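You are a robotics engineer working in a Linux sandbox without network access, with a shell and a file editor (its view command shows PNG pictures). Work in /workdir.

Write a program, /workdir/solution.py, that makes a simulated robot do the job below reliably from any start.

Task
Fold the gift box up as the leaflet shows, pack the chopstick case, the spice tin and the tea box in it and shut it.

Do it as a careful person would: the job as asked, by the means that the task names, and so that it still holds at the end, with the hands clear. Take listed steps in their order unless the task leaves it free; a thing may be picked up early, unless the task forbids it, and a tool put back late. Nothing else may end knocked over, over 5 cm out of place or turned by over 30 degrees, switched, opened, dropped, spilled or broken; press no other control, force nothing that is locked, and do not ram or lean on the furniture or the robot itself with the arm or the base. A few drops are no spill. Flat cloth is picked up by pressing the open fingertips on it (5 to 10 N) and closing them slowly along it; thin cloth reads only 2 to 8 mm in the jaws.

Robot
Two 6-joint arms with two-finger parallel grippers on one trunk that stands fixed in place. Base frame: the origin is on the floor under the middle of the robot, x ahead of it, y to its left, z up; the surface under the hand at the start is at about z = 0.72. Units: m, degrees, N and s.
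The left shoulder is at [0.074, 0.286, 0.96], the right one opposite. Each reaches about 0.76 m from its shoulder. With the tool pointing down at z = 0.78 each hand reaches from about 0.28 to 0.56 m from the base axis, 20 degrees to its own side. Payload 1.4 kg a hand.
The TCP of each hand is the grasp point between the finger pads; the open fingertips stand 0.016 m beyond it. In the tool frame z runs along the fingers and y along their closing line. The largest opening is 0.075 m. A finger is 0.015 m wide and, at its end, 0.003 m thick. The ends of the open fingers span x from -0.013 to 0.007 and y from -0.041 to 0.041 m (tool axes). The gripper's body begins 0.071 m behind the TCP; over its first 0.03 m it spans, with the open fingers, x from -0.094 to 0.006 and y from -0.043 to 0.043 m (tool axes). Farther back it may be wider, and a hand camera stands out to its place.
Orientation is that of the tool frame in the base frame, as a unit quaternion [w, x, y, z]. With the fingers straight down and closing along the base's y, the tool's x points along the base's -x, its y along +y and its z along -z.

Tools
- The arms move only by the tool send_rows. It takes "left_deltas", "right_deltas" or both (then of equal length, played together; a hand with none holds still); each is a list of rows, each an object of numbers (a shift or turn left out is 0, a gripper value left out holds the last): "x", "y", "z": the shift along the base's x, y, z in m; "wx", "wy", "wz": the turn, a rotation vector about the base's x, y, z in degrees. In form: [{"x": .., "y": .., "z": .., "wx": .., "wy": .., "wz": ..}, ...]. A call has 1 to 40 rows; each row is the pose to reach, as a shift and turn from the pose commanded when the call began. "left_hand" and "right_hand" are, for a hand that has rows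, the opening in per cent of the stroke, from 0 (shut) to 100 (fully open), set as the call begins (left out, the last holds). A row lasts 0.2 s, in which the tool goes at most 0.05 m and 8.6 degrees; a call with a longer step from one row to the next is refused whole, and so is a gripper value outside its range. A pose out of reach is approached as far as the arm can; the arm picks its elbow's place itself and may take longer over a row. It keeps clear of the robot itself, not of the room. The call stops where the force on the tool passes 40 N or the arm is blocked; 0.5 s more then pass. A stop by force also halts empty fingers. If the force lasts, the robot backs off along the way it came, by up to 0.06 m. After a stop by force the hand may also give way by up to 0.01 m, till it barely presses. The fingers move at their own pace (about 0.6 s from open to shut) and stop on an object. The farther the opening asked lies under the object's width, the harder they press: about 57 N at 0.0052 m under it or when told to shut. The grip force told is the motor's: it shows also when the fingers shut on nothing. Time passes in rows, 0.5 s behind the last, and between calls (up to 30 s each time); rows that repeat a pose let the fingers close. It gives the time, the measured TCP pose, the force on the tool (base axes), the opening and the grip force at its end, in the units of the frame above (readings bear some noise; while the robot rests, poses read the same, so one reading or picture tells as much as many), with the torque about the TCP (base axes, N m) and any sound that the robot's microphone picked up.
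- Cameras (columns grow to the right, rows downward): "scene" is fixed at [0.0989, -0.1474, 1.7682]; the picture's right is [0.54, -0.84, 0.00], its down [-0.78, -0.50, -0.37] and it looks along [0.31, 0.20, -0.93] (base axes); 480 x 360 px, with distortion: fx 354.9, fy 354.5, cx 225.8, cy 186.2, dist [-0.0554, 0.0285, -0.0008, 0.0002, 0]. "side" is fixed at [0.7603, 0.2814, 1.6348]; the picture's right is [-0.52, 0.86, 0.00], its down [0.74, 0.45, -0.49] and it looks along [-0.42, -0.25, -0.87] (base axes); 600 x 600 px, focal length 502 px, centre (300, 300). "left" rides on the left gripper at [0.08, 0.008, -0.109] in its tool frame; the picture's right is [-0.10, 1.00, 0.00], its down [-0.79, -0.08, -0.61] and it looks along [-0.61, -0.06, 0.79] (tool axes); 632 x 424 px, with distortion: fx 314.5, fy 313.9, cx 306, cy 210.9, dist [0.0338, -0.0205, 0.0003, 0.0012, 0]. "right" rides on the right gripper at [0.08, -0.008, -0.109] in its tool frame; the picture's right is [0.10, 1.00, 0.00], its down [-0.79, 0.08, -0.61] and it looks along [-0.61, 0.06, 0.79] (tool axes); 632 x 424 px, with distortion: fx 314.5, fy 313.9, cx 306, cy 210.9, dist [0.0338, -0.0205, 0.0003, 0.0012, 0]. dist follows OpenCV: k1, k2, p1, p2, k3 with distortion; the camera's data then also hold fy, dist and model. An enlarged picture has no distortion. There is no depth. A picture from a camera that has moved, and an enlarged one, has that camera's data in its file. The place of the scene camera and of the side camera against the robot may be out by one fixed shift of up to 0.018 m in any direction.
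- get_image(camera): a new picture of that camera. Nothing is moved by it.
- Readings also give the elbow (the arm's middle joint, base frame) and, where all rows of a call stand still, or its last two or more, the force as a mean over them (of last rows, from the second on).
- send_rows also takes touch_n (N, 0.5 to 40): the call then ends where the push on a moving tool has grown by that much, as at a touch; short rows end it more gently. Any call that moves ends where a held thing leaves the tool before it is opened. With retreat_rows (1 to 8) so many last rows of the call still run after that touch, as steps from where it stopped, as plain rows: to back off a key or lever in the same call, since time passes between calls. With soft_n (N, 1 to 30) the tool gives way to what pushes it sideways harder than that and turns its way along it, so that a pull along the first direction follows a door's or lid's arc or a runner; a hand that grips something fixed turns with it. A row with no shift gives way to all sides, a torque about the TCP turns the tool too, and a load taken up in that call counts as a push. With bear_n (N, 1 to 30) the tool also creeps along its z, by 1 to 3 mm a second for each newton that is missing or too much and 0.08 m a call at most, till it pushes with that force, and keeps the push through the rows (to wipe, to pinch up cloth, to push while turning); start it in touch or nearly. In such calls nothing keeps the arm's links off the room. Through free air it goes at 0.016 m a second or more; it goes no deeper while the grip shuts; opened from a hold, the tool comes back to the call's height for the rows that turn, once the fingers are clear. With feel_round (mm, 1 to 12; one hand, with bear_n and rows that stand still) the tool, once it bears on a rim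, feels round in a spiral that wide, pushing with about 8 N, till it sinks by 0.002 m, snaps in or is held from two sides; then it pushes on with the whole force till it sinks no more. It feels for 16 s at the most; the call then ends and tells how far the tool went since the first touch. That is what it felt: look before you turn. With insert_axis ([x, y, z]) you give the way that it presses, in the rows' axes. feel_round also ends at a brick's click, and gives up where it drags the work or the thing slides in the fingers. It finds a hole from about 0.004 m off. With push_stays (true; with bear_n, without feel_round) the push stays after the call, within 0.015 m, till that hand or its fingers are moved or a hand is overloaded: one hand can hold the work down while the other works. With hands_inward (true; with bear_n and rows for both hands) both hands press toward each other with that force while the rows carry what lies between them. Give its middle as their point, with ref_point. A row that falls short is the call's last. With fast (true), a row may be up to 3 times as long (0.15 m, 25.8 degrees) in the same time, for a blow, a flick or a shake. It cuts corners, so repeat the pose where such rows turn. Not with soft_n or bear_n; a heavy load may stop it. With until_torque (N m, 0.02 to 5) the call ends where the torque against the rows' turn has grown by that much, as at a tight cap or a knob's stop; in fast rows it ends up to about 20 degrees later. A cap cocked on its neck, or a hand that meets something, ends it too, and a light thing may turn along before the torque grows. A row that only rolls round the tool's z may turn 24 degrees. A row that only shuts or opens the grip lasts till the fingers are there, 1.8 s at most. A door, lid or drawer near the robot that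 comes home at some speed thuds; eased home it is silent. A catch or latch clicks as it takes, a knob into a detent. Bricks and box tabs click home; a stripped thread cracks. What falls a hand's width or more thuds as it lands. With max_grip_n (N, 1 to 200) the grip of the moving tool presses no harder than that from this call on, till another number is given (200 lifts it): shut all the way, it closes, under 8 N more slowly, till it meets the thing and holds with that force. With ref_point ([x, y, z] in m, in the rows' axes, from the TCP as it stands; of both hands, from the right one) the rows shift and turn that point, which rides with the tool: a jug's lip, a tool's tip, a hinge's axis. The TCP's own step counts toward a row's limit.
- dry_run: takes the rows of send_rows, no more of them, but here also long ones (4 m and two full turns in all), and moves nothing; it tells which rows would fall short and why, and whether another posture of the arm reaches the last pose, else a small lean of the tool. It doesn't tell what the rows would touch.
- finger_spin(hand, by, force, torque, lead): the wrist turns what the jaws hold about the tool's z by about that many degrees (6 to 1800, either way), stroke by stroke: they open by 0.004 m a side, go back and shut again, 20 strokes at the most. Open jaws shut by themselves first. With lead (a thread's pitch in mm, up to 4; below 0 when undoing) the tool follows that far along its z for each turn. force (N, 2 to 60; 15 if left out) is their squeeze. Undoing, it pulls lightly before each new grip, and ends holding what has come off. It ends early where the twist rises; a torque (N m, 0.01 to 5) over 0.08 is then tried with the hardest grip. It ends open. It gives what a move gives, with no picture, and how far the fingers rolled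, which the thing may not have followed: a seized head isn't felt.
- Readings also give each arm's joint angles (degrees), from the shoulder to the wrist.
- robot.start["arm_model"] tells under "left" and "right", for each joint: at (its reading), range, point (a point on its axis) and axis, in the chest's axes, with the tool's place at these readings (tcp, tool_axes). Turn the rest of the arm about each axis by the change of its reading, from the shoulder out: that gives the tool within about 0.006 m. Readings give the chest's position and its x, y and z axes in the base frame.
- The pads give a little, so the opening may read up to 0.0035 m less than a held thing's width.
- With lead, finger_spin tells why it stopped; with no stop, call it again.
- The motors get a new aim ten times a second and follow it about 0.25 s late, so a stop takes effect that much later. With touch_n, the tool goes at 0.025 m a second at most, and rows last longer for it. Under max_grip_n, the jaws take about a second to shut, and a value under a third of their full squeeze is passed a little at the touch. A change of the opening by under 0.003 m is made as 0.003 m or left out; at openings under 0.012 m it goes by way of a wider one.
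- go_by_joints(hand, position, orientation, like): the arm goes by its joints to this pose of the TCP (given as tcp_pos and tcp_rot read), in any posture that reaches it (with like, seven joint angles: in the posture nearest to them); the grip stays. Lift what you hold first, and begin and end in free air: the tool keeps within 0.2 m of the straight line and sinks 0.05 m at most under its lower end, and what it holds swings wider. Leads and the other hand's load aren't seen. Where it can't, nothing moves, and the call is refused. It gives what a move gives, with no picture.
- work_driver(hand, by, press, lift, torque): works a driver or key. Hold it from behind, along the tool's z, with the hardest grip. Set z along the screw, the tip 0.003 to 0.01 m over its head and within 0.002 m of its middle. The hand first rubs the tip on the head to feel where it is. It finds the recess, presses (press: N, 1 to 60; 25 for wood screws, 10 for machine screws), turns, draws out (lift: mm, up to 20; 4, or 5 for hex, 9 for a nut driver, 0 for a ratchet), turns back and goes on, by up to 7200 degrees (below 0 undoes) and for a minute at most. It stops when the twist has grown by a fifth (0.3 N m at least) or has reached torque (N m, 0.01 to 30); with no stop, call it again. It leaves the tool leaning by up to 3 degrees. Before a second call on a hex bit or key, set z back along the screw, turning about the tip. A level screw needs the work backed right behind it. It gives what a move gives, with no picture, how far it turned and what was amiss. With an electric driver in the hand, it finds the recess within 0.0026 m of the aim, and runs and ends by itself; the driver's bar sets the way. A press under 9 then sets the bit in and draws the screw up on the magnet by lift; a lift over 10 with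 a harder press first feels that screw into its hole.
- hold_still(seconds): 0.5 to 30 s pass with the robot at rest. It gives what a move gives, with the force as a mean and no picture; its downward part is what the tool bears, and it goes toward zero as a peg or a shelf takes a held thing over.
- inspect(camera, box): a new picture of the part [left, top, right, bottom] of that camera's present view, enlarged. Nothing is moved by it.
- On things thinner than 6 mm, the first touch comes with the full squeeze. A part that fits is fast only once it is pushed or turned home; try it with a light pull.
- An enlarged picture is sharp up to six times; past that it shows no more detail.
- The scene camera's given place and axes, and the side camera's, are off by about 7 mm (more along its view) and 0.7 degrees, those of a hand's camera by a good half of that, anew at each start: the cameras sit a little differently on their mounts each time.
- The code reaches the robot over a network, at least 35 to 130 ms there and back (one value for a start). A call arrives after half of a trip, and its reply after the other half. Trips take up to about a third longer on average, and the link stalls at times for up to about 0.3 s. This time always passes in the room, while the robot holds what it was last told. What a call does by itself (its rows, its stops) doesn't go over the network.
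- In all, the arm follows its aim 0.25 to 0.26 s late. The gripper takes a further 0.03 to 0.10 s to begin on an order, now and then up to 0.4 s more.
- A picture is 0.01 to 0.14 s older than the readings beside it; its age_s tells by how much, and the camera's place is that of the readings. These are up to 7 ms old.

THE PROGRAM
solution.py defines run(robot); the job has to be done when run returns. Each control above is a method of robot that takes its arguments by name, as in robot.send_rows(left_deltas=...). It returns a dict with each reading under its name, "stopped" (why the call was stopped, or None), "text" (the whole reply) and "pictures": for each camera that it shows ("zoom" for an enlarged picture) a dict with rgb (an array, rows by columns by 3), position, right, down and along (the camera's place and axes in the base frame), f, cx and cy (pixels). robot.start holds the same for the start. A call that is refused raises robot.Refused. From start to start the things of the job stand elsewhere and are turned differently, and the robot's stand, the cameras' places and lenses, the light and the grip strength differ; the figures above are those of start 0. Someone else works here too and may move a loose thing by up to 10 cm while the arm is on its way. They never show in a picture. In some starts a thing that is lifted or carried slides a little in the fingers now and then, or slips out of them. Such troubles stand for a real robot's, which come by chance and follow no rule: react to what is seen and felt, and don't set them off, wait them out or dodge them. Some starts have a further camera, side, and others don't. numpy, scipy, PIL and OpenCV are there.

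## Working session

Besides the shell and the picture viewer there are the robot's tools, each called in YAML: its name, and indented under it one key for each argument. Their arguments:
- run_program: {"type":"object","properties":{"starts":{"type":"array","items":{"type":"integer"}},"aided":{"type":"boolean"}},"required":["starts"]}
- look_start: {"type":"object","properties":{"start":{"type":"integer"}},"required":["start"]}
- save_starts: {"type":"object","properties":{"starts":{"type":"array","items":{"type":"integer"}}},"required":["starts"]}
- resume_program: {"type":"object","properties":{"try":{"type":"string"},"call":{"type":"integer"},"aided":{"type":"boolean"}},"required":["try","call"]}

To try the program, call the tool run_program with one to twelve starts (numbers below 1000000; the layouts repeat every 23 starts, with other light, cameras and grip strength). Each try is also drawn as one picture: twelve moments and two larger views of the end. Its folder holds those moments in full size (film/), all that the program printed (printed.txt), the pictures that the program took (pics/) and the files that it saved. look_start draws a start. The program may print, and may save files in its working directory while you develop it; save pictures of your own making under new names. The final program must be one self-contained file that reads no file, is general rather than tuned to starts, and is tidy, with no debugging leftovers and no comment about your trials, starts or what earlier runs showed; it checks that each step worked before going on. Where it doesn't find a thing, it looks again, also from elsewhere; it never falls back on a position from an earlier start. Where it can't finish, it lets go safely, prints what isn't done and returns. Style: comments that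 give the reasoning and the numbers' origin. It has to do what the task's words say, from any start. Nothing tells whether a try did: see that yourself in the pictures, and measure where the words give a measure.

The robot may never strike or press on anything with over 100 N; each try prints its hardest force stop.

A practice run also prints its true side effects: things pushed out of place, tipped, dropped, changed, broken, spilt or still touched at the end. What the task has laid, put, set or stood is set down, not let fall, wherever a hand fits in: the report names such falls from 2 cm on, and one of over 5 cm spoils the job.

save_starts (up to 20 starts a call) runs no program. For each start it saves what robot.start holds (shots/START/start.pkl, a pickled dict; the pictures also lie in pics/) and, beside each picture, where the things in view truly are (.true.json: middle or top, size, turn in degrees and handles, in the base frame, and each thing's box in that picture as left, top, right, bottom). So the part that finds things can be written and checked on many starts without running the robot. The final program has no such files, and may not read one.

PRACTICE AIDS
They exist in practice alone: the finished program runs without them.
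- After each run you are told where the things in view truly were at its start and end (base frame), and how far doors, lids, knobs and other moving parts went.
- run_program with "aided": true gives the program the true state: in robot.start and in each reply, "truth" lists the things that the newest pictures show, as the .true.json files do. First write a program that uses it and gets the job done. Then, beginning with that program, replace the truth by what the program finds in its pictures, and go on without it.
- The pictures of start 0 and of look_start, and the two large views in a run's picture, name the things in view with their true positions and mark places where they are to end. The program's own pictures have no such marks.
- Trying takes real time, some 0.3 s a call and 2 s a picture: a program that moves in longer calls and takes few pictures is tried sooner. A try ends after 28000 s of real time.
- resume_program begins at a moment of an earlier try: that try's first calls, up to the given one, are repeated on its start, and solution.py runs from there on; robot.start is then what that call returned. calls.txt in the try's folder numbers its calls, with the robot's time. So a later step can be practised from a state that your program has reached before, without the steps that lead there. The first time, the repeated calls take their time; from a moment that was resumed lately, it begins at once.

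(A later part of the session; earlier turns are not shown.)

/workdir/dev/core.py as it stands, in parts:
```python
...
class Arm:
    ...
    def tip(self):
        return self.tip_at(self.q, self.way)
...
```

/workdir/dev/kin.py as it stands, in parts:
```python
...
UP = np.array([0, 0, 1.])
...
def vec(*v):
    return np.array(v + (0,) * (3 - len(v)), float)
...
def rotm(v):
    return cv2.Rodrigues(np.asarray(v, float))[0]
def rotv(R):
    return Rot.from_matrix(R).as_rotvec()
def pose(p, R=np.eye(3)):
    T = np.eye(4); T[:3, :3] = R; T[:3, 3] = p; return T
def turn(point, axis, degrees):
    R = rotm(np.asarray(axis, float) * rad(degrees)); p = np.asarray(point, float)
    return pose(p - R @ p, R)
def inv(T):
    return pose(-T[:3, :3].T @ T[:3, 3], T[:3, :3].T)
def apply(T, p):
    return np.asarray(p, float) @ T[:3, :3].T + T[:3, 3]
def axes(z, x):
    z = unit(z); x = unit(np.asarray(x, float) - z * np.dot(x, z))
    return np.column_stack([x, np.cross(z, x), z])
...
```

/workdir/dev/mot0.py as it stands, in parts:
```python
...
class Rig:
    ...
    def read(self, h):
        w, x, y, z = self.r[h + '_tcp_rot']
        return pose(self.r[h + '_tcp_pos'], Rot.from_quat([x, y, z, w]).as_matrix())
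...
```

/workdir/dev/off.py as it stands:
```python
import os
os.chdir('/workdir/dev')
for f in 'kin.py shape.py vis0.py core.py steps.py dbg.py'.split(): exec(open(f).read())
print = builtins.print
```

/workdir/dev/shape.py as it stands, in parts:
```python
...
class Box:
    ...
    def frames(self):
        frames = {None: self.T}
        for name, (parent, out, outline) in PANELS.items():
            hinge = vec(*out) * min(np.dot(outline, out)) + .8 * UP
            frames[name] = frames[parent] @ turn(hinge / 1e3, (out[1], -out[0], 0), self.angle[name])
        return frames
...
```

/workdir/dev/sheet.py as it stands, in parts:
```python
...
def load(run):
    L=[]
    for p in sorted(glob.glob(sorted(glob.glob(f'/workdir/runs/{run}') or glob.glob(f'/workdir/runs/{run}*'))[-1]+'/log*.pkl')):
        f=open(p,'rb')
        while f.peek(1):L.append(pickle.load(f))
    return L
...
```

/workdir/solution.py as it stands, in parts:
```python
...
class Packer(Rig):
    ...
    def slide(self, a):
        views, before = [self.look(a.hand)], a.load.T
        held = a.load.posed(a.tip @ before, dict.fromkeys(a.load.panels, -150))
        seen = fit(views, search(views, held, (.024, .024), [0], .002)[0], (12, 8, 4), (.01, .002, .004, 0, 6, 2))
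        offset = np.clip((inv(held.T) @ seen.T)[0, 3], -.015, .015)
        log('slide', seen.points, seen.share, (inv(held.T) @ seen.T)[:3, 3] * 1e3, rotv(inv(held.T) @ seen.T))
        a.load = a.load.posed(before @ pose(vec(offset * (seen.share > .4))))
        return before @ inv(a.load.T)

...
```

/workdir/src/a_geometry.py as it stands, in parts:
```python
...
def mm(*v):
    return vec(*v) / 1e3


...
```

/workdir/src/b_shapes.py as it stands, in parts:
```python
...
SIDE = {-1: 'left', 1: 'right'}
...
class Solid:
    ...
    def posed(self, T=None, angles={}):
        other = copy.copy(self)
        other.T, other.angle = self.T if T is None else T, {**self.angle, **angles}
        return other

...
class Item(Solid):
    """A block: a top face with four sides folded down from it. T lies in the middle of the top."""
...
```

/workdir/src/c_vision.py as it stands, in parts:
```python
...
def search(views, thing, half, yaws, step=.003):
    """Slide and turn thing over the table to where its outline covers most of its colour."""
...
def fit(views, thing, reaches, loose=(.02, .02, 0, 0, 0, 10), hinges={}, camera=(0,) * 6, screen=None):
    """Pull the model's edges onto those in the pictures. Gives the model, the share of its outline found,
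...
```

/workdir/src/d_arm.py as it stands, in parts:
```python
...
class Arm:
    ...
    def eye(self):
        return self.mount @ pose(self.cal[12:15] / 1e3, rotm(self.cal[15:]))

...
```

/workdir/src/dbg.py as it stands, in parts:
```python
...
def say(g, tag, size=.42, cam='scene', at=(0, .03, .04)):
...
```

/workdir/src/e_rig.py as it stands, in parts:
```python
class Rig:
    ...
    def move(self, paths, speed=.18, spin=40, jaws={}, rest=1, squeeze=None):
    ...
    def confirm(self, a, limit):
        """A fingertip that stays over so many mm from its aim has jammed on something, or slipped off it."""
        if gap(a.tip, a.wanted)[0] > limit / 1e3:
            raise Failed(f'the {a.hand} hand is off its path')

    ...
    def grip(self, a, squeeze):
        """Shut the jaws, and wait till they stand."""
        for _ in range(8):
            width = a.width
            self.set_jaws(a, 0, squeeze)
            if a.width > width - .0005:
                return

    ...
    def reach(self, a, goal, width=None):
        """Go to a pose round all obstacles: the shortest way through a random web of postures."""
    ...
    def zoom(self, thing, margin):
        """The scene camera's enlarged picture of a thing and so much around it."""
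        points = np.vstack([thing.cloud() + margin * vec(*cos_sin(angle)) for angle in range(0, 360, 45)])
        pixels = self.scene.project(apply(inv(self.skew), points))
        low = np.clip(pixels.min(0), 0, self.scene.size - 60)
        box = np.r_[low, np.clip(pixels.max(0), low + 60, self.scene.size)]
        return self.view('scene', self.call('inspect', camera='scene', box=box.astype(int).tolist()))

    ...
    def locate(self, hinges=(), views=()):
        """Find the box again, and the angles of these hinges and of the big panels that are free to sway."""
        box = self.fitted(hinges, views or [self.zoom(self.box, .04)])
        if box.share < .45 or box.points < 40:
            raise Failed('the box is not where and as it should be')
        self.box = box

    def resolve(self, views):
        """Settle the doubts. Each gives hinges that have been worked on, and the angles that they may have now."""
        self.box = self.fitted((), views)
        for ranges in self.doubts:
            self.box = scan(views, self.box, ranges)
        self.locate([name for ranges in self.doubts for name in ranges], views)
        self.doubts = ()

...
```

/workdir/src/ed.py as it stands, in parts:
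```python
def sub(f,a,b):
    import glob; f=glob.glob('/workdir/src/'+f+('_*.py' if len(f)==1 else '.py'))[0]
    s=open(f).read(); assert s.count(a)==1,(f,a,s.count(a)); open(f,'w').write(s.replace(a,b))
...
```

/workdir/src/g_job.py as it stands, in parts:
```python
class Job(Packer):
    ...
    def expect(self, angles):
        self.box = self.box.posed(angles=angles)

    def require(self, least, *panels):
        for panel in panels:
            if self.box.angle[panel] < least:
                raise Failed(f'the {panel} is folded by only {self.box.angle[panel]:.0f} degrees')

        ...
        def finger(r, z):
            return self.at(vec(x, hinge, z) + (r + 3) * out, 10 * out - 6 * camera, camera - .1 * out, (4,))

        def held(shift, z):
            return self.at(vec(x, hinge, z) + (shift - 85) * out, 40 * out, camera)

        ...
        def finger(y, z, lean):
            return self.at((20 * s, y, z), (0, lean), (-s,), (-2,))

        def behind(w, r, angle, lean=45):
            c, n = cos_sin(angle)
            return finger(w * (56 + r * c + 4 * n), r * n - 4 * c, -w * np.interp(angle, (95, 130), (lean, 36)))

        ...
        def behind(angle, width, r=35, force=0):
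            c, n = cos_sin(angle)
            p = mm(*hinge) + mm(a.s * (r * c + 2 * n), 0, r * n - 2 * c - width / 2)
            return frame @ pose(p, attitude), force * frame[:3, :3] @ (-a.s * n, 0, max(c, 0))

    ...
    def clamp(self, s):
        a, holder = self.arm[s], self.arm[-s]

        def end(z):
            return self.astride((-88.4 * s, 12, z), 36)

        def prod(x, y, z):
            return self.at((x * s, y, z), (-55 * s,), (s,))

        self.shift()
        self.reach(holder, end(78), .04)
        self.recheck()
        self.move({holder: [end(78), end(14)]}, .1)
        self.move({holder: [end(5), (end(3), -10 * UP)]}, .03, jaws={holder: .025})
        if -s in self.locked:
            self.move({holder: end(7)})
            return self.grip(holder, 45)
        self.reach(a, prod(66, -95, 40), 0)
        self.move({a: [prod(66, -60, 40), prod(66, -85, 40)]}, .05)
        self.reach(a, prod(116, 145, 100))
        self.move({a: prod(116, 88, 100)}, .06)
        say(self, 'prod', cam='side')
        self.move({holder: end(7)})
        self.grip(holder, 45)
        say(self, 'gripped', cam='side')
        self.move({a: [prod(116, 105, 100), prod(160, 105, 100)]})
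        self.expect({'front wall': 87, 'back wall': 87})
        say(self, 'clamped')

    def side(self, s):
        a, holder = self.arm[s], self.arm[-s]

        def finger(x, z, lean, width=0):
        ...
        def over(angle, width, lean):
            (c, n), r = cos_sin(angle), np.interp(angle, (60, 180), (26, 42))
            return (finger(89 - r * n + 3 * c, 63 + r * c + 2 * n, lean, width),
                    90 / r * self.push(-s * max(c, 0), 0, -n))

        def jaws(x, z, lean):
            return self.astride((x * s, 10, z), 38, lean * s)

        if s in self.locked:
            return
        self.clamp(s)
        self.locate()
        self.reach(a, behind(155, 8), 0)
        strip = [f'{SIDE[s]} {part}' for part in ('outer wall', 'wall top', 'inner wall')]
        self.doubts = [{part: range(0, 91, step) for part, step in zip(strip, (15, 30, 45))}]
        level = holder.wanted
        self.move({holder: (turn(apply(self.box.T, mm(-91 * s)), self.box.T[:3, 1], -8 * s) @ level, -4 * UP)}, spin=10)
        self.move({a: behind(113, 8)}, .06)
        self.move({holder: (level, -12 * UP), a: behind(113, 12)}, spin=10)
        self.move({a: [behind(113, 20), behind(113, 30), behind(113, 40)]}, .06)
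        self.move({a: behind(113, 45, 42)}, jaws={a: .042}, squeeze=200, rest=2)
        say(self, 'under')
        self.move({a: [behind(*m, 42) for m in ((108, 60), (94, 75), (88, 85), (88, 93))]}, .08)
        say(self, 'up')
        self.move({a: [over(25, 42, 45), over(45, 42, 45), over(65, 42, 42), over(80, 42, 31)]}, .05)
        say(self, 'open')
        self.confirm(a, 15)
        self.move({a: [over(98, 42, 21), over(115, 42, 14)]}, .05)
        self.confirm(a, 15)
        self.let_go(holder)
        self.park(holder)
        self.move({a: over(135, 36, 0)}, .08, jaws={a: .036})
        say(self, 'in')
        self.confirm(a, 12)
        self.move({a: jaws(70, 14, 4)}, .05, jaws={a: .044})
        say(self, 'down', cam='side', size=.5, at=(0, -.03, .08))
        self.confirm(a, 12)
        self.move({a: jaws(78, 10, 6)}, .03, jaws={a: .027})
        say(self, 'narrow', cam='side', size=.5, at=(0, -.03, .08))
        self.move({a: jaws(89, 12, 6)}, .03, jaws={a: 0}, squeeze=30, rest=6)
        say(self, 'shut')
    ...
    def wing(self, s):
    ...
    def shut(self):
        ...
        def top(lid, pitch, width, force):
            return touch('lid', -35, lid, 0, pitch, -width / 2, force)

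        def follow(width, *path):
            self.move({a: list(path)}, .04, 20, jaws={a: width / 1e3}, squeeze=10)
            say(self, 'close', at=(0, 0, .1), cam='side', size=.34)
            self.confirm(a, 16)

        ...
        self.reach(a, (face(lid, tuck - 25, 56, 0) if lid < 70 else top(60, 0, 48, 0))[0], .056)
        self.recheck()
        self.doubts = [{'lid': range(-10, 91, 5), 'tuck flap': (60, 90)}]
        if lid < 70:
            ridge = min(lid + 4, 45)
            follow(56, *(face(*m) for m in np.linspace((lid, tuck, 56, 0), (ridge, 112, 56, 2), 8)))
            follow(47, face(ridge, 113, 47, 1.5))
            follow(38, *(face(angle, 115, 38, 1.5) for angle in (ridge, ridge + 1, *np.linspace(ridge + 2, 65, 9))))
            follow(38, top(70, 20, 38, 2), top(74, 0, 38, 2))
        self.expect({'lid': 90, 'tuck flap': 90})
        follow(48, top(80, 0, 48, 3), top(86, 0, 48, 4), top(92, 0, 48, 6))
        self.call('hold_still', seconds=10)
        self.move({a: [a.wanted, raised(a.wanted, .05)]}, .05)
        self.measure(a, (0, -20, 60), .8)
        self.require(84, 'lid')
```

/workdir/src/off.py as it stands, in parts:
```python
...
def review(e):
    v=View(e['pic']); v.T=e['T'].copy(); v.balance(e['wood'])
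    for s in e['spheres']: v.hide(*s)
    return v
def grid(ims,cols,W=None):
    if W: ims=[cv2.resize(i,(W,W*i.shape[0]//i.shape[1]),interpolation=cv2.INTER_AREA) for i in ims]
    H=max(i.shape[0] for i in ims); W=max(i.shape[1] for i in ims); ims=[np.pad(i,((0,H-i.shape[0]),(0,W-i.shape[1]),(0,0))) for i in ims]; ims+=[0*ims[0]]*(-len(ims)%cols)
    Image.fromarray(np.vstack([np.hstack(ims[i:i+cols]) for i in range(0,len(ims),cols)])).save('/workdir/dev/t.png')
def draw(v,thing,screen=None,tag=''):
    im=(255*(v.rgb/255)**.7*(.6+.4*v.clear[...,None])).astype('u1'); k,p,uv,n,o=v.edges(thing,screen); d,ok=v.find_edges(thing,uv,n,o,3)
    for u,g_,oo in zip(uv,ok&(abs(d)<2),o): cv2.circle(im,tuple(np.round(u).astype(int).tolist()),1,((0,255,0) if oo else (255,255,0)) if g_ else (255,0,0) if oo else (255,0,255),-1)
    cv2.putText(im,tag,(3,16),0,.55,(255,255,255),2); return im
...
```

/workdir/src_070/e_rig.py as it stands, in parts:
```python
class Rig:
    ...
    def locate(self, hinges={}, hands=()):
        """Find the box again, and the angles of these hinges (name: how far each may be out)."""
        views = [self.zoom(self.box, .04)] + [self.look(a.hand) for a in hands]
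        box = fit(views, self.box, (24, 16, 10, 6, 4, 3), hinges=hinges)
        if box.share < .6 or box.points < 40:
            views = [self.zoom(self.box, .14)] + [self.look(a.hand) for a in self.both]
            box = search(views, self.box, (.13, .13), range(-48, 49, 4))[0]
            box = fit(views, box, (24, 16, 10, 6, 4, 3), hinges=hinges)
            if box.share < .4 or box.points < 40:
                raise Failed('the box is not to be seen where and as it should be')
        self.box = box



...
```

```bash
cd /workdir && cat src/d_arm.py; cat src/b src/f src/s src/off.py src/fake.py src/ed.py
```

```text
class Chain:
    """Kinematics of one arm. Of the seven joints listed, the third is fixed."""
    LIVE = [0, 1, 3, 4, 5, 6]

    def __init__(self, start, hand):
        model, chest = start['arm_model'][hand], np.array(start['chest position'])
        self.at, self.range, self.point, self.axis = (
            np.array(model[key], float)[self.LIVE] for key in ('at', 'range', 'point', 'axis'))
        self.point, self.axis = self.point + chest, unit(self.axis)
        self.range[2, 0] = 18
        x, _, z = np.array(model['tool_axes'])
        self.tool = pose(model['tcp'] + chest, axes(z, x))

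    def links(self, q):
        """The TCP's pose, and a point on and the direction of each joint's axis."""
        T, points, directions = np.eye(4), [], []
        for point, axis, angle in zip(self.point, self.axis, q - self.at):
            points.append(apply(T, point))
            directions.append(T[:3, :3] @ axis)
            T = T @ turn(point, axis, angle)
        return T @ self.tool, np.array(points), np.array(directions)

    def jacobian(self, q):
        T, points, directions = self.links(q)
        return T, np.vstack([np.cross(directions, T[:3, 3] - points).T, directions.T])

    def solve(self, goal, q, zero):
        """Damped least squares; a radian counts as 0.2 m. Gives the joints and what is left to go."""
        scale, (low, high) = np.array([1, 1, 1, .2, .2, .2]), self.range.T + zero
        for _ in range(40):
            T, J = self.jacobian(q)
            error = np.r_[(goal - T)[:3, 3], rad(rotv(goal @ inv(T)))] * scale
            if norm(error) < 2e-4:
                break
            J = J * scale[:, None]
            for _ in range(2):
                step = deg(J.T @ np.linalg.solve(J @ J.T + 1e-4 * np.eye(6), error))
                J = J * np.where(step > 0, q < high, q > low)
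            if abs(step).max() < .005:
                break
            q = np.clip(q + step * min(1, 25 / abs(step).max()), low, high)
        return q, norm(error)


TIP = pose(.016 * UP)
STIFF = rad([80, 80, 80, 15, 10, 10])
RUB = np.array([.4, .62, .62, .8, .8, 1])
RUB_LOAD = np.array([0, .09, .08, .3, 1.1, 0])
SAG = np.array([0, -.2, -.12, -.08, 0, 0])
FLEX = np.array([0, .065, .03, .45, .9, 0])
LASH = np.array([.18, .09, .03, .05, .1, .11])
SWEEP = np.array([1, 1, .8, .6, .5, .75])


class Arm:
    GUESS = np.array([0.] * 6 + [0, 0, 0, 0, -.9, 0] + [0] * 6)
    SPREAD = np.array([1, 1, 1, 4, 3, 3] + [20, 20, 15, .4, .4, 1] + [3, 3, 4, .4, .4, .4])

    def __init__(self, start, s):
        self.s, self.hand = s, SIDE[s]
        self.chain = Chain(start, self.hand)
        self.cal, self.sights = self.GUESS.copy(), []
        self.way, self.force = np.zeros(6), np.zeros(6)
        self.read(start)
        self.sent, self.goal = self.tcp, self.q
        self.mount = inv(self.tcp @ TIP) @ View(start['pictures'][self.hand]).T
        self.park = pose((.25, -.5 * s, .93), axes((.2, .25 * s, -1), vec(-.8, -s)))
        self.load = self.source = None

    def read(self, reply):
        w, x, y, z = reply[self.hand + '_tcp_rot']
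        self.tcp = pose(reply[self.hand + '_tcp_pos'], Rotation.from_quat([x, y, z, w]).as_matrix())
        self.q = np.array(reply[self.hand + '_joint angles'])[Chain.LIVE]
        self.width = reply[self.hand + '_grip_width']

    def weight(self, q):
        """Gravity's torque on each joint."""
        T, P, A = self.chain.links(q)
        centres = np.array([P[0], (P[1] + P[2]) / 2, (P[2] + P[3]) / 2, P[4], P[5], apply(T, mm(-35, 0, -85))])
        masses = np.array([0, 1.3, .9, .45, .35, .6])
        lever = np.array([masses[j:] @ (centres[j:] - P[j]) for j in range(6)])
        return 9.81 * (lever[:, 0] * A[:, 1] - lever[:, 1] * A[:, 0])

    @property
    def base(self):
        return pose(self.cal[6:9] / 1e3) @ turn(self.chain.point[0], self.cal[9:12], 1)

    @property
    def eye(self):
        return self.mount @ pose(self.cal[12:15] / 1e3, rotm(self.cal[15:]))

    def tip_at(self, q, way=0):
        return self.base @ self.chain.links(q + self.cal[:6] + FLEX * self.weight(q) - LASH * way)[0] @ TIP

    @property
    def tip(self):
        return self.tip_at(self.q, self.way)

    @property
    def wanted(self):
        return self.tip_at(self.goal)

    def outward(self, point):
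        """The level line from the arm's base to a point."""
        return (point - apply(self.base, self.chain.point[0])) * (1, 1, 0)

    def solve(self, T, near=(35, 45, 80, 50, 90, 0)):
        zero = self.cal[:6]
        q, error = self.chain.solve(inv(self.base) @ T @ inv(TIP), near + zero, zero)
        return q - zero - FLEX * self.weight(q), error

    def room(self, T):
        """Degrees to the nearest joint limit at this pose; -1 if it is out of reach."""
        q, error = self.solve(T)
        return -1 if error > 1e-3 else min((q - self.chain.range[:, 0]).min(), (self.chain.range[:, 1] - q).min())

    def spheres(self, q, width):
        """Centres and radii of spheres that cover the arm; the first twelve are the fingers."""
        T, P, A = self.chain.links(q + self.cal[:6])
        w = width * 500
        jaw = [(-2, w + 1, -7, 8), (-9, w + 2, -24, 14), (-8, w + 6, -48, 15), (-36, w + 6, -50, 16),
               (-55, w + 8, -66, 18), (-12, w + 8, -68, 18)] + [(x, 25 + w / 2, -88, 22) for x in (-14, -44, -74)]
        hand = np.array([(x, s * y, z, r) for x, y, z, r in jaw for s in (-1, 1)]
                        + [(-14, 0, -88, 22), (-44, 0, -120, 32), (-44, 0, -160, 34), (85, 0, -132, 26)]
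                        + [(x, 0, -138, 14) for x in (5, 30, 55)]) / 1e3
        motor = A[4] * np.sign(A[4] @ np.cross(P[4] - P[3], np.cross(UP, P[3] - P[0])))
        links = np.vstack([np.linspace(P[4] + .06 * motor, P[4], 3), (P[3] + P[4]) / 2,
                           np.linspace(P[3], P[2], 6), np.linspace(P[2], P[1], 6)[1:4]])
        return (np.vstack([apply(self.base @ T @ TIP, hand[:, :3]), apply(self.base, links)]),
                np.r_[hand[:, 3], [.04] * len(links)])

    def calibrate(self):
        """Fit the arm's errors to its sights of the blank. Gives each sight's misfit in standard deviations."""
        def misfit(cal):
            self.cal = cal
            errors, base, eye = [(cal - self.GUESS) / self.SPREAD], self.base, TIP @ self.eye
            for q, T, weights in self.sights:
                E = inv(T) @ base @ self.chain.links(q + cal[:6])[0] @ eye
                e = weights @ np.r_[E[:3, 3], rotv(E)]
                errors.append(e / (1 + e @ e / 30) ** .25)
            return np.concatenate(errors)
        best = least_squares(misfit, self.cal, method='lm', xtol=1e-4, ftol=1e-4).x
        return norm(misfit(best)[18:].reshape(-1, 6), axis=1)


#!/bin/bash
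cd /workdir/src; cat [a-g]_*.py dbg.py ${1:-x.py} > ../solution.py; python3 -m py_compile ../solution.py; rm -f ../dev/t.png
#!/usr/bin/env python3
# dry run of the built solution.py on a kinematic stand-in with blank pictures: catches typos and unreachable poses
import os,sys; os.makedirs(D:='/tmp/f'+(sys.argv[1:] or ['4'])[0],exist_ok=True); os.chdir(D)
if os.path.exists('out.txt'): os.remove('out.txt')
exec(open('/workdir/solution.py').read())
class Fake:
    class Refused(Exception): pass
    start = pickle.load(open('/workdir/shots/%s/start.pkl' % (sys.argv[1:] or [4])[0], 'rb'))
    def send_rows(s, **k): return dict(stopped=None, text='left_ heard: click, click')
    def get_image(s, camera, box=None): return dict(text='', pictures={'zoom': s.start['pictures'][camera]})
    inspect = get_image
@wrap(Rig, 'play')
def _(g, inner, rows, o):
    inner(g, rows, o)
    for a in rows:
        a.q = a.goal.copy()
        if a.hand + '_hand' in o: a.width = o[a.hand + '_hand'] * .00075
def fit(views, thing, *a, _fit=fit, **k):
    T = [v.T for v in views]; n = len(_fit(views, thing, *a, **k).information)
    for v, t in zip(views, T): v.T = t
    t = thing.posed(); t.points = 200; t.share = .9; t.information = np.eye(n) * 1e8; return t
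def search(views, thing, half, *a, _s=search, **k):
    r = _s(views, thing, half, *a, **k); return r if half[0] > .2 else (thing, .8)
if os.path.exists('/workdir/src/fake.py'): exec(open('/workdir/src/fake.py').read())
t0 = time.time(); run(Fake())
builtins.print(*open('out.txt').read().splitlines()[-1:], 'cpu %.0f' % (time.time() - t0), D)
#!/bin/bash
# s [run]: one line per start: checkpoints, failures, stops
cd /workdir/runs; n=${1:-$(ls | tail -1 | cut -c1-3)}; for d in $(ls -d ${n}_start* | sort -V); do echo -n "${d#*start}: "; grep -E "^CHECK|^[a-z_]+: |^\[\(|^!" $d/out.txt | grep -Ev "heard: click|held thing left" | sed -E 's/CHECKPOINT (\w+) ([0-9]+).*/\1=\2/; s/^([^=]*)$/<\1>/' | cut -c1-150 | tr '\n' ' '; echo; done
import glob
for f in sorted(glob.glob('/workdir/src/[a-g]_*.py'))+['/workdir/src/dbg.py']: exec(open(f).read())
print = log = builtins.print
sys.path.insert(0,'/workdir/dev'); from sheet import load
from PIL import Image
def review(e):
    v=View(e['pic']); v.T=e['T'].copy(); v.balance(e['wood'])
    for s in e['spheres']: v.hide(*s)
    return v
def grid(ims,cols,W=None):
    if W: ims=[cv2.resize(i,(W,W*i.shape[0]//i.shape[1]),interpolation=cv2.INTER_AREA) for i in ims]
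    H=max(i.shape[0] for i in ims); W=max(i.shape[1] for i in ims); ims=[np.pad(i,((0,H-i.shape[0]),(0,W-i.shape[1]),(0,0))) for i in ims]; ims+=[0*ims[0]]*(-len(ims)%cols)
    Image.fromarray(np.vstack([np.hstack(ims[i:i+cols]) for i in range(0,len(ims),cols)])).save('/workdir/dev/t.png')
def draw(v,thing,screen=None,tag=''):
    im=(255*(v.rgb/255)**.7*(.6+.4*v.clear[...,None])).astype('u1'); k,p,uv,n,o=v.edges(thing,screen); d,ok=v.find_edges(thing,uv,n,o,3)
    for u,g_,oo in zip(uv,ok&(abs(d)<2),o): cv2.circle(im,tuple(np.round(u).astype(int).tolist()),1,((0,255,0) if oo else (255,255,0)) if g_ else (255,0,0) if oo else (255,0,255),-1)
    cv2.putText(im,tag,(3,16),0,.55,(255,255,255),2); return im
def near(g,a,T,w=0,panels=('lid','tuck flap','left lid wing','right lid wing'),first=0):
    q,e=a.solve(T); P,r=a.spheres(q,w); P,r=P[first:],r[first:]; k,p=g.box.skin; names=list(PANELS); ok=np.isin(k,[names.index(n) for n in panels])&np.array([Solid.within(g.box.hulls[i]-(0,0,.002),x[None])[0] for i,x in zip(k,p)])
    d,j=cKDTree(g.box.place(k[ok],p[ok])).query(P); i=(d-r).argmin(); return round((d-r)[i]*1e3) if e<3e-3 else -99,i+first
import json
_T={t['name']:t for t in json.load(open('/workdir/shots/%s/pics/000_scene.true.json'%(sys.argv[1:] or [4])[0]))['things']}
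_search=search
def search(views,thing,half,*a,**k):
    if isinstance(thing,Item) and half[0]>.2: t=_T[thing.name]; return thing.posed(pose((*t['centre'][:2],TABLE+.018),rotm(t['yaw']*UP))),.8
    return _search(views,thing,half,*a,**k)
Fake.hold_still=Fake.send_rows
Rig.calibrate=lambda g,a:None
@wrap(Rig,'grip')
def _(g,inner,a,*r,**k):
    inner(g,a,*r,**k); f=sys._getframe(2)
    if f.f_code.co_name=='take': a.width=f.f_locals['item'].width
def scan(views,box,g,_s=scan): _s(views,box,{k:list(v)[:2] for k,v in g.items()}); return box.posed(angles={k:20 for k in g if not box.angle[k]})
Rig.confirm=lambda *a:None
def sub(f,a,b):
    import glob; f=glob.glob('/workdir/src/'+f+('_*.py' if len(f)==1 else '.py'))[0]
    s=open(f).read(); assert s.count(a)==1,(f,a,s.count(a)); open(f,'w').write(s.replace(a,b))
def redef(f,name,new):
    import glob,re; f=glob.glob('/workdir/src/'+f+('_*.py' if len(f)==1 else '.py'))[0]; s=open(f).read()
    m=re.search(r'^( {0,4})def %s\(.*\n((\1 .*)?\n)*'%name,s,re.M); old=m[0]; tail=len(old)-len(old.rstrip('\n'))
    open(f,'w').write(s.replace(old,new.strip('\n')+'\n'*tail if new else ''))
```

```bash
cd /workdir && python3 dev/sheet.py 094_start19 3 520 prod gripped clamped
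```

```text
(no output)
```

View /workdir/dev/t.png

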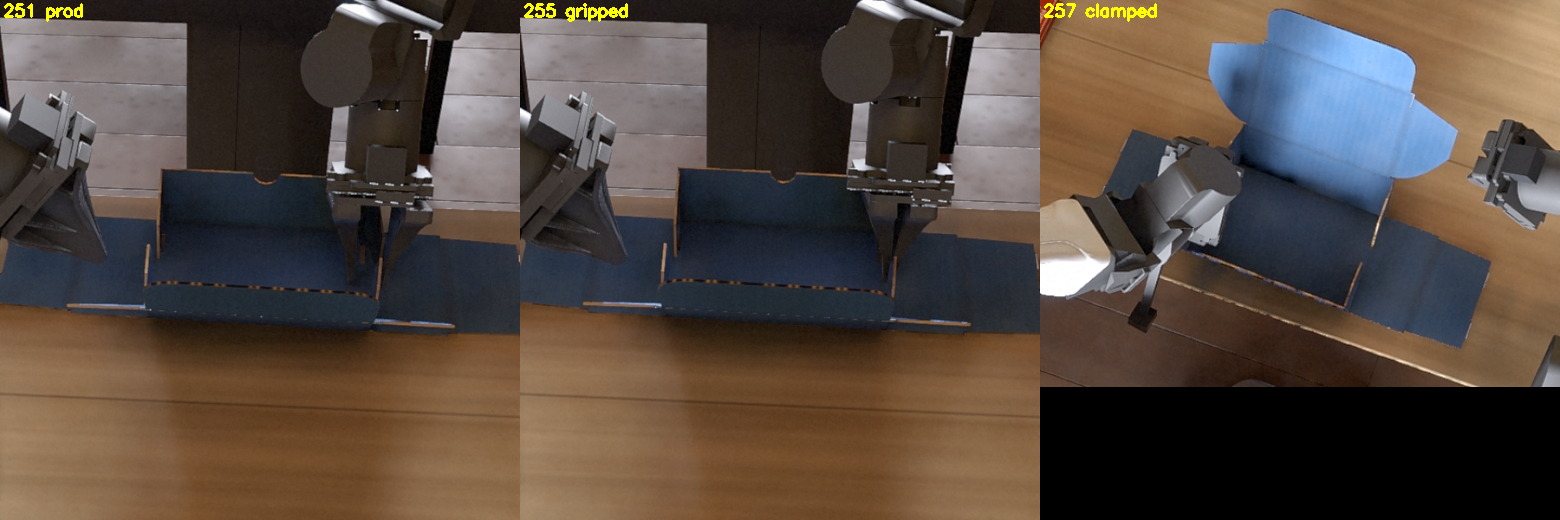

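```bash
cd /workdir
R=095 src/l | grep -E "slide|packed|spot|width" | head -30; python3 dev/sheet.py 095_start31 3 520 slide
```

```text
slide 10 0.28 [13.6 -0.9 -0.4] [-0. 2.5 -0.3]
packed [-30.3 0.6 20. ]
slide 13 0.34 [11.9 -0.7 -0.8] [-0. 1.5 -0.3]
packed [31.1 1.7 20. ]
slide 25 0.71 [-1.4 -0.2 -0.3] [-0. 0.1 -0.4]
packed [5.1 6.4 37. ]
```

View /workdir/dev/t.png

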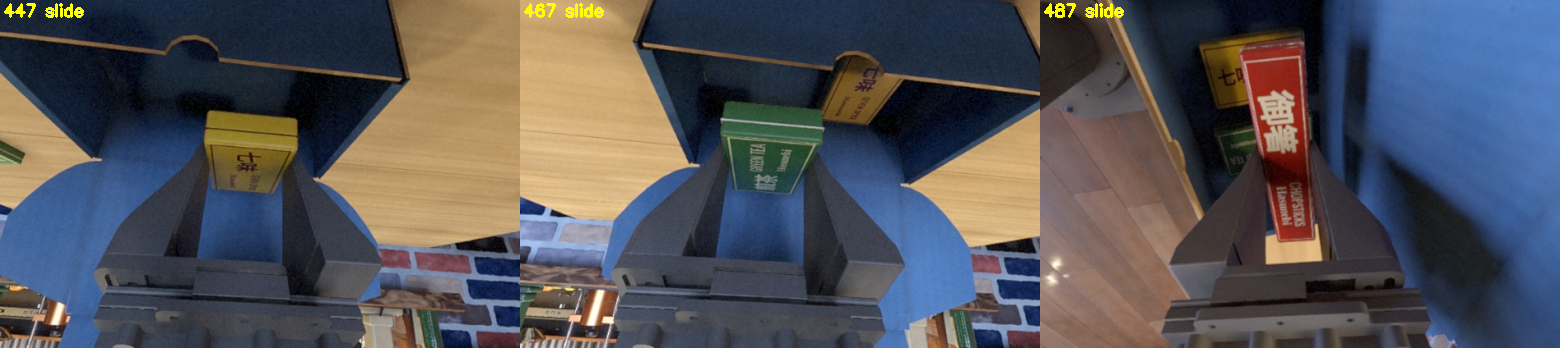

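```bash
cd /workdir && cat > src/t12.py <<'E'
exec(open('/workdir/src/off.py').read())
L=[e for e in load(sys.argv[1]) if e['tag']=='slide'][-3:]; ims=[]
for e,(n,lean) in zip(L,(('spice tin',30),('tea box',30),('chopstick case',0))):
    it=Item(n); grasp=pose((.004-it.height)*UP,axes(-UP,vec(1))@rotm((0,-lean,0)))@pose(mm(2)); tip=e['tips'][e['cam']=='right']
    for d,tilt in (0,0),(-.012,0),(.012,0),(0,10),(0,-10):
        v=review(e); held=it.posed(tip@inv(grasp)@pose(vec(d),rotm((0,tilt,0))))
        s=fit([v],search([v],held,(.024,.024),[0],.002)[0],(12,8,4),(.01,.002,.004,0,6,2))
        print(n,d,tilt,s.points,round(s.share,2),(inv(held.T)@s.T)[:3,3]*1e3,rotv(inv(held.T)@s.T))
        if not d and not tilt: ims.append(draw(v,s))
grid(ims,3,520)
E
python3 src/t12.py 095_start31
```

```text
spice tin 0 0 17 0.57 [-4.4  0.2 -1.4] [-0.   1.6 -0.1]
spice tin -0.012 0 23 0.77 [ 6.2 -0.1 -2.2] [-0.   2.1 -0.2]
spice tin 0.012 0 17 0.59 [-13.8  -0.6  -0. ] [-0.   0.4 -0.4]
spice tin 0 10 25 0.78 [-5.3 -0.1 -0.6] [ 0.  -0.8 -0.1]
spice tin 0 -10 17 0.45 [ 2.3  2.6 -2.2] [ 0.  -0.3 -0.1]
tea box 0 0 32 0.94 [-3.3  0.3 -3.7] [-0.  -1.2  0. ]
tea box -0.012 0 32 0.94 [ 8.3  0.2 -3.9] [-0.  -1.1  0.1]
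tea box 0.012 0 23 0.68 [-11.1  -0.5  -1.3] [ 0.  -2.8 -0.4]
tea box 0 10 24 0.71 [-3.2  0.2 -0.1] [ 0.  -1.1 -0. ]
tea box 0 -10 12 0.44 [-6.4  0.1  1.8] [0.  0.9 0. ]
chopstick case 0 0 31 0.67 [-5.8 -0.1 -1.5] [ 0.  -1.6 -0.5]
chopstick case -0.012 0 31 0.67 [ 6.2 -0.1 -1.5] [ 0.  -1.6 -0.5]
chopstick case 0.012 0 31 0.67 [-17.8  -0.1  -1.5] [ 0.  -1.7 -0.5]
chopstick case 0 10 21 0.58 [-3.4 -0.1  0. ] [ 0.  -0.7 -0.7]
chopstick case 0 -10 22 0.54 [-8.2  0.1  0.4] [-0.   1.5 -0.5]
```

```bash
cd /workdir/src && cp -r /workdir/src /workdir/src_095 && python3 - <<'E'
from ed import *
sub('f',"held = a.load.posed(a.tip @ before, dict.fromkeys(a.load.panels, -150))","held = a.load.posed(a.tip @ before)")
sub('e',"box.share < .45 or","box.share < .4 or")
sub('g',"""        self.reach(a, prod(116, 145, 100))
        self.move({a: prod(116, 88, 100)}, .06)
""","""        wing = apply(self.box.posed(np.eye(4)).frames()['lid'], mm(0, 210)) * 1e3
        self.reach(a, prod(116, wing[1] + 25, 85))
        self.move({a: [prod(116, 115, 100), prod(116, 88, 100)]}, .06)
""")
sub('g',"""        self.expect({'front wall': 87, 'back wall': 87})
        say(self, 'clamped')
""","""        self.expect({'front wall': 87, 'back wall': 87})
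        say(self, 'clamped')
        self.doubts = [{'back wall': range(50, 91, 5)}]
        self.resolve([self.zoom(self.box, .08)])
        self.require(78, 'back wall')
""")
sub('g',"""            self.move({holder: end(7)})
            return self.grip(holder, 45)
""","""            self.move({holder: end(7)})
            self.grip(holder, 45)
            return self.locate()
""")
sub('g',"""        self.clamp(s)
        self.locate()
        self.reach(a, behind(155, 8), 0)
        strip = [f'{SIDE[s]} {part}' for part in ('outer wall', 'wall top', 'inner wall')]
        self.doubts = [{part: range(0, 91, step) for part, step in zip(strip, (15, 30, 45))}]
        level = holder.wanted
        self.move({holder: (turn(apply(self.box.T, mm(-91 * s)), self.box.T[:3, 1], -8 * s) @ level, -4 * UP)}, spin=10)
        self.move({a: behind(113, 8)}, .06)
        self.move({holder: (level, -12 * UP), a: behind(113, 12)}, spin=10)
        self.move({a: [behind(113, 20), behind(113, 30), behind(113, 40)]}, .06)
        self.move({a: behind(113, 45, 42)}, jaws={a: .042}, squeeze=200, rest=2)
        say(self, 'under')
        self.move({a: [behind(*m, 42) for m in ((108, 60), (94, 75), (88, 85), (88, 93))]}, .08)
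        say(self, 'up')
        self.move({a: [over(25, 42, 45), over(45, 42, 45), over(65, 42, 42), over(80, 42, 31)]}, .05)
""","""        self.clamp(s)
        strip = [f'{SIDE[s]} {part}' for part in ('outer wall', 'wall top', 'inner wall')]
        self.doubts = [{'back wall': range(50, 91, 5)}] * (not self.locked)
        self.doubts += [{part: range(0, 91, step) for part, step in zip(strip, (15, 30, 45))}]
        level = holder.wanted
        if sum(self.box.angle[part] for part in strip) < 100:
            self.reach(a, behind(155, 8), 0)
            self.move({holder: (turn(apply(self.box.T, mm(-91 * s)), self.box.T[:3, 1], -8 * s) @ level, -4 * UP)},
                      spin=10)
            self.move({a: behind(113, 8)}, .06)
            self.move({holder: (level, -12 * UP), a: behind(113, 12)}, spin=10)
            self.move({a: [behind(113, 20), behind(113, 30), behind(113, 40)]}, .06)
            self.move({a: behind(113, 45, 42)}, jaws={a: .042}, squeeze=200, rest=2)
            say(self, 'under')
            self.move({a: [behind(*m, 42) for m in ((108, 60), (94, 75), (88, 85), (88, 93))]}, .08)
            approach = [over(25, 42, 45)]
        else:
            self.move({holder: (level, -12 * UP)})
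            self.reach(a, finger(135, 64, 45, 42), .042)
            approach = [finger(112, 66, 45, 42), finger(85, 76, 45, 42)]
        say(self, 'up')
        self.move({a: approach + [over(45, 42, 45), over(65, 42, 42), over(80, 42, 31)]}, .05)
""")
sub('g',"""        def follow(width, *path):
""","""        def follow(width, *path, limit=16):
""")
sub('g',"            self.confirm(a, 16)","            self.confirm(a, limit)")
sub('g',"follow(38, top(70, 20, 38, 2), top(74, 0, 38, 2))","follow(38, top(70, 20, 38, 2), top(74, 0, 38, 2), limit=22)")
sub('g',"top(92, 0, 48, 6))","top(92, 0, 48, 6), limit=22)")
E
grep -h " close " ../runs/088_start{18,20,21,1,23}/out.txt ../runs/093*/out.txt ../runs/095*/out.txt | cut -c1-100; ./mk && ./f 4
```

```text
#459 close R [1 66 169] e[2 2 5] w56
#460 close R [0 62 169] e[2 2 5] w47
#461 close R [0 -33 79] e[2 -5 -6] w38
#462 close R [-3 -30 83] e[-1 5 -3] w38
#463 close R [3 -41 65] e[5 2 2] w48
#434 close R [0 63 173] e[1 0 9] w57
#435 close R [-1 59 170] e[1 2 7] w48
#436 close R [1 -36 78] e[3 -8 -7] w38
#437 close R [-3 -30 84] e[-1 5 -1] w38
#438 close R [3 -43 63] e[5 0 1] w48
#453 close R [0 59 165] e[2 0 2] w56
#454 close R [0 56 165] e[1 0 2] w48
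#455 close R [-1 -35 79] e[1 -7 -5] w38
#456 close R [-3 -30 86] e[-2 5 0] w38
#457 close R [5 -43 62] e[6 -1 0] w48
#423 close R [-2 54 165] e[0 -2 3] w56
#424 close R [-2 50 163] e[0 -2 1] w47
#425 close R [-1 -35 78] e[1 -7 -6] w38
#426 close R [-3 -30 85] e[-2 5 -1] w38
#427 close R [3 -47 63] e[4 -4 1] w48
#449 close R [0 57 166] e[1 -2 3] w56
#450 close R [-1 54 166] e[1 0 4] w47
#451 close R [-1 -35 80] e[1 -7 -5] w38
#452 close R [-1 -29 85] e[0 6 0] w38
#453 close R [5 -45 63] e[6 -2 1] w48
#558 close R [1 48 154] e[2 -6 -8] w56
#559 close R [3 43 154] e[5 -7 -7] w47
#560 close R [0 -30 81] e[2 -3 -3] w38
#561 close R [-6 -22 93] e[-4 12 8] w39
#562 close R [1 -44 68] e[3 -2 6] w48
CHECKPOINT shut 407 t=0 21:53:53 cpu 55 /tmp/f4
```

run_program:
  starts: [42,29,34,36,62,54,45,25,28,32,38,40]
  aided: true

```text
start 42: the program ran to its end; ended at 1116 s after 536 calls; force stops 0; side effects: none; picture: runs/096_start42/film.png
truly, at the start (base frame, m): gift box middle [0.493, 0.026, 0.721], turned 26.0 degrees; chopstick case middle [0.584, 0.291, 0.728], turned 78.0 degrees; gift box inside top [0.492, 0.029, 0.722], turned 26.0 degrees; spice tin middle [0.465, -0.256, 0.729], turned -12.0 degrees; tea box middle [0.563, -0.457, 0.729], turned -132.0 degrees; gift box left front ear middle [0.429, -0.1, 0.721], turned to -0.0 degrees (shut 90.0, open 0.0); gift box left inner wall middle [0.324, -0.056, 0.721], turned to -0.0 degrees (shut 90.0, open 0.0); gift box left wall top middle [0.353, -0.042, 0.721], turned to -0.0 degrees (shut 90.0, open 0.0); gift box tuck flap middle [0.382, 0.256, 0.721], turned to -0.0 degrees (shut 90.0, open 0.0); gift box left outer wall middle [0.383, -0.027, 0.721], turned to -0.0 degrees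 (shut 90.0, open 0.0); gift box front wall middle [0.531, -0.052, 0.721], turned to 0.0 degrees (shut 90.0, open 0.0); gift box left back ear middle [0.354, 0.053, 0.721], turned to 0.0 degrees (shut 90.0, open 0.0); gift box lid middle [0.418, 0.181, 0.721], turned to -0.0 degrees (shut 90.0, open 0.0); gift box left lid wing middle [0.322, 0.137, 0.721], turned to 0.0 degrees (shut 90.0, open 0.0); gift box right lid wing middle [0.513, 0.229, 0.721], turned to 0.0 degrees (shut 90.0, open 0.0); gift box back wall middle [0.455, 0.104, 0.721], turned to -0.0 degrees (shut 90.0, open 0.0)
truly, at the end (base frame, m): gift box middle [0.405, 0.006, 0.721], turned -88.0 degrees; chopstick case middle [0.416, 0.005, 0.748], turned -87.0 degrees; gift box inside top [0.409, 0.007, 0.722], turned -88.0 degrees; spice tin middle [0.409, 0.035, 0.731], turned 2.0 degrees; tea box middle [0.411, -0.026, 0.731], turned -177.0 degrees
truly, parts that move: gift box left front ear turns from 90 (shut) to 0 (open) degrees: -0 at the start, -15.4 to 167.9 on the way, 89.5 at the end; gift box left inner wall turns from 90 (shut) to 0 (open) degrees: -0 at the start, -0 to 106.2 on the way, 91.3 at the end; gift box left wall top turns from 90 (shut) to 0 (open) degrees: -0 at the start, -0 to 104 on the way, 88.8 at the end; gift box tuck flap turns from 90 (shut) to 0 (open) degrees: -0 at the start, -0 to 121.8 on the way, 88.1 at the end; gift box left outer wall turns from 90 (shut) to 0 (open) degrees: -0 at the start, -0.1 to 90.4 on the way, 89.6 at the end; gift box front wall turns from 90 (shut) to 0 (open) degrees: 0 at the start, 0 to 148.1 on the way, 89.4 at the end; gift box left back ear turns from 90 (shut) to 0 (open) degrees: 0 at the start, -5.3 to 156.4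 on the way, 89.5 at the end; gift box lid turns from 90 (shut) to 0 (open) degrees: -0 at the start, -24.8 to 91.5 on the way, 91.5 at the end

start 29: the program ran to its end; ended at 983 s after 457 calls; force stops 0; side effects: gift box left side is still touched; gift box left inner is still touched; picture: runs/096_start29/film.png
truly, at the start (base frame, m): gift box middle [0.535, 0.062, 0.721], turned 64.0 degrees; chopstick case middle [0.534, 0.348, 0.728], turned -128.0 degrees; gift box inside top [0.531, 0.063, 0.722], turned 64.0 degrees; spice tin middle [0.404, -0.322, 0.729], turned 117.0 degrees; tea box middle [0.478, -0.229, 0.729], turned -178.0 degrees; gift box left lid wing middle [0.332, 0.043, 0.721], turned to 0.0 degrees (shut 90.0, open 0.0); gift box left back ear middle [0.409, -0.003, 0.721], turned to 0.0 degrees (shut 90.0, open 0.0); gift box left inner wall middle [0.453, -0.108, 0.721], turned to 0.0 degrees (shut 90.0, open 0.0); gift box left wall top middle [0.467, -0.078, 0.721], turned to 0.0 degrees (shut 90.0, open 0.0); gift box left outer wall middle [0.482, -0.048, 0.721], turned to -0.0 degrees (shut 90.0, open 0.0); gift box lid middle [0.38, 0.137, 0.721], turned to -0.0 degrees (shut 90.0, open 0.0); gift box tuck flap middle [0.305, 0.174, 0.721], turned to -0.0 degrees (shut 90.0, open 0.0); gift box back wall middle [0.457, 0.1, 0.721], turned to -0.0 degrees (shut 90.0, open 0.0); gift box right lid wing middle [0.425, 0.233, 0.721], turned to 0.0 degrees (shut 90.0, open 0.0); gift box left front ear middle [0.562, -0.078, 0.721], turned to -0.0 degrees (shut 90.0, open 0.0); gift box right back ear middle [0.508, 0.201, 0.721], turned to 0.0 degrees (shut 90.0, open 0.0)
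truly, at the end (base frame, m): gift box middle [0.201, 0.45, 0.912], turned -143.0 degrees; chopstick case middle [0.533, 0.366, 0.728], turned 180.0 degrees; gift box inside top [0.203, 0.447, 0.911], turned -143.0 degrees; spice tin middle [0.407, -0.373, 0.729], turned 179.0 degrees; tea box middle [0.527, -0.373, 0.729], turned 179.0 degrees; gift box left front ear middle [0.263, 0.515, 0.953], turned to 89.8 degrees (shut 90.0, open 0.0); gift box left inner wall middle [0.279, 0.49, 0.942], turned to 121.9 degrees (shut 90.0, open 0.0); gift box left outer wall middle [0.282, 0.493, 0.939], turned to 90.3 degrees (shut 90.0, open 0.0); gift box left wall top middle [0.29, 0.48, 0.967], turned to 57.8 degrees (shut 90.0, open 0.0); gift box left back ear middle [0.296, 0.471, 0.923], turned to 89.8 degrees (shut 90.0, open 0.0); gift box front wall middle [0.18, 0.478, 0.966], turned to 89.3 degrees (shut 90.0, open 0.0); gift box back wall middle [0.24, 0.399, 0.912], turned to 90.6 degrees (shut 90.0, open 0.0); gift box left lid wing middle [0.354, 0.424, 0.984], turned to 0.0 degrees (shut 90.0, open 0.0); gift box lid middle [0.269, 0.361, 0.983], turned to -10.5 degrees (shut 90.0, open 0.0); gift box right inner wall middle [0.142, 0.386, 0.939], turned to 91.3 degrees (shut 90.0, open 0.0); gift box right front ear middle [0.122, 0.407, 0.953], turned to 89.5 degrees (shut 90.0, open 0.0)
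truly, parts that move: gift box left lid wing turns from 90 (shut) to 0 (open) degrees: 0 at the start, 0 to 0 on the way, 0 at the end; gift box left back ear turns from 90 (shut) to 0 (open) degrees: 0 at the start, -5.1 to 154.7 on the way, 89.8 at the end; gift box left inner wall turns from 90 (shut) to 0 (open) degrees: 0 at the start, -0.3 to 121.9 on the way, 121.9 at the end; gift box left wall top turns from 90 (shut) to 0 (open) degrees: 0 at the start, -0.1 to 103.5 on the way, 57.8 at the end; gift box left outer wall turns from 90 (shut) to 0 (open) degrees: -0 at the start, -0.6 to 90.4 on the way, 90.3 at the end; gift box lid turns from 90 (shut) to 0 (open) degrees: -0 at the start, -24.4 to 9.6 on the way, -10.5 at the end; gift box tuck flap turns from 90 (shut) to 0 (open) degrees: -0 at the start, -0 to 58 on the way, 21.3 at the end; gift box back wall turns from 90 (shut) to 0 (open) degrees: -0 at the start, -0 to 141.8 on the way, 90.6 at the end

start 34: the program ran to its end; ended at 1145 s after 536 calls; force stops 0; side effects: none; picture: runs/096_start34/film.png
truly, at the start (base frame, m): gift box middle [0.335, -0.051, 0.721], turned -114.0 degrees; chopstick case middle [0.411, 0.206, 0.728], turned 32.0 degrees; gift box inside top [0.339, -0.053, 0.722], turned -114.0 degrees; spice tin middle [0.272, -0.389, 0.729], turned 155.0 degrees; tea box middle [0.513, -0.355, 0.729], turned -96.0 degrees; gift box right wall top middle [0.272, -0.193, 0.721], turned to 0.0 degrees (shut 90.0, open 0.0); gift box right back ear middle [0.367, -0.19, 0.721], turned to 0.0 degrees (shut 90.0, open 0.0); gift box right inner wall middle [0.258, -0.223, 0.721], turned to 0.0 degrees (shut 90.0, open 0.0); gift box right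 outer wall middle [0.285, -0.163, 0.721], turned to -0.0 degrees (shut 90.0, open 0.0); gift box right lid wing middle [0.451, -0.219, 0.721], turned to 0.0 degrees (shut 90.0, open 0.0); gift box right front ear middle [0.211, -0.12, 0.721], turned to -0.0 degrees (shut 90.0, open 0.0); gift box left front ear middle [0.303, 0.087, 0.721], turned to -0.0 degrees (shut 90.0, open 0.0); gift box front wall middle [0.256, -0.016, 0.721], turned to 0.0 degrees (shut 90.0, open 0.0); gift box back wall middle [0.414, -0.087, 0.721], turned to -0.0 degrees (shut 90.0, open 0.0); gift box left outer wall middle [0.385, 0.06, 0.721], turned to -0.0 degrees (shut 90.0, open 0.0); gift box lid middle [0.493, -0.122, 0.721], turned to -0.0 degrees (shut 90.0, open 0.0)
truly, at the end (base frame, m): gift box middle [0.399, -0.001, 0.721], turned -88.0 degrees; chopstick case middle [0.406, 0.002, 0.748], turned -88.0 degrees; gift box inside top [0.403, -0.001, 0.722], turned -88.0 degrees; spice tin middle [0.4, 0.03, 0.731], turned -179.0 degrees; tea box middle [0.404, -0.034, 0.731], turned -178.0 degrees
truly, parts that move: gift box right wall top turns from 90 (shut) to 0 (open) degrees: 0 at the start, 0 to 102.3 on the way, 87.3 at the end; gift box right back ear turns from 90 (shut) to 0 (open) degrees: 0 at the start, -5.4 to 157.8 on the way, 89.5 at the end; gift box right inner wall turns from 90 (shut) to 0 (open) degrees: 0 at the start, 0 to 99.6 on the way, 92.7 at the end; gift box right outer wall turns from 90 (shut) to 0 (open) degrees: -0 at the start, -0 to 90.4 on the way, 89.6 at the end; gift box right lid wing turns from 90 (shut) to 0 (open) degrees: 0 at the start, 0 to 165.5 on the way, 91.2 at the end; gift box right front ear turns from 90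 (shut) to 0 (open) degrees: -0 at the start, -13.9 to 167.7 on the way, 89.5 at the end; gift box left front ear turns from 90 (shut) to 0 (open) degrees: -0 at the start, -13.9 to 167 on the way, 89.5 at the end; gift box front wall turns from 90 (shut) to 0 (open) degrees: 0 at the start, 0 to 147.6 on the way, 89.4 at the end

start 36: the program ran to its end; ended at 960 s after 421 calls; force stops 0; side effects: gift box right side is still touched; gift box right inner is still touched; gift box left inner is still touched; picture: runs/096_start36/film.png
truly, at the start (base frame, m): gift box middle [0.473, 0.07, 0.721], turned 106.0 degrees; chopstick case middle [0.357, 0.334, 0.728], turned -50.0 degrees; gift box inside top [0.469, 0.069, 0.722], turned 106.0 degrees; spice tin middle [0.283, -0.224, 0.729], turned -137.0 degrees; tea box middle [0.487, -0.273, 0.729], turned -11.0 degrees; gift box left lid wing middle [0.335, -0.08, 0.721], turned to 0.0 degrees (shut 90.0, open 0.0); gift box left back ear middle [0.423, -0.062, 0.721], turned to 0.0 degrees (shut 90.0, open 0.0); gift box lid middle [0.307, 0.022, 0.721], turned to -0.0 degrees (shut 90.0, open 0.0); gift box tuck flap middle [0.227, -0.001, 0.721], turned to -0.0 degrees (shut 90.0, open 0.0); gift box right lid wing middle [0.276, 0.123, 0.721], turned to 0.0 degrees (shut 90.0, open 0.0); gift box back wall middle [0.389, 0.046, 0.721], turned to -0.0 degrees (shut 90.0, open 0.0); gift box right back ear middle [0.359, 0.155, 0.721], turned to 0.0 degrees (shut 90.0, open 0.0); gift box left outer wall middle [0.507, -0.047, 0.721], turned to -0.0 degrees (shut 90.0, open 0.0); gift box left wall top middle [0.516, -0.079, 0.721], turned to 0.0 degrees (shut 90.0,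 open 0.0); gift box left inner wall middle [0.526, -0.11, 0.721], turned to 0.0 degrees (shut 90.0, open 0.0); gift box right outer wall middle [0.439, 0.187, 0.721], turned to -0.0 degrees (shut 90.0, open 0.0)
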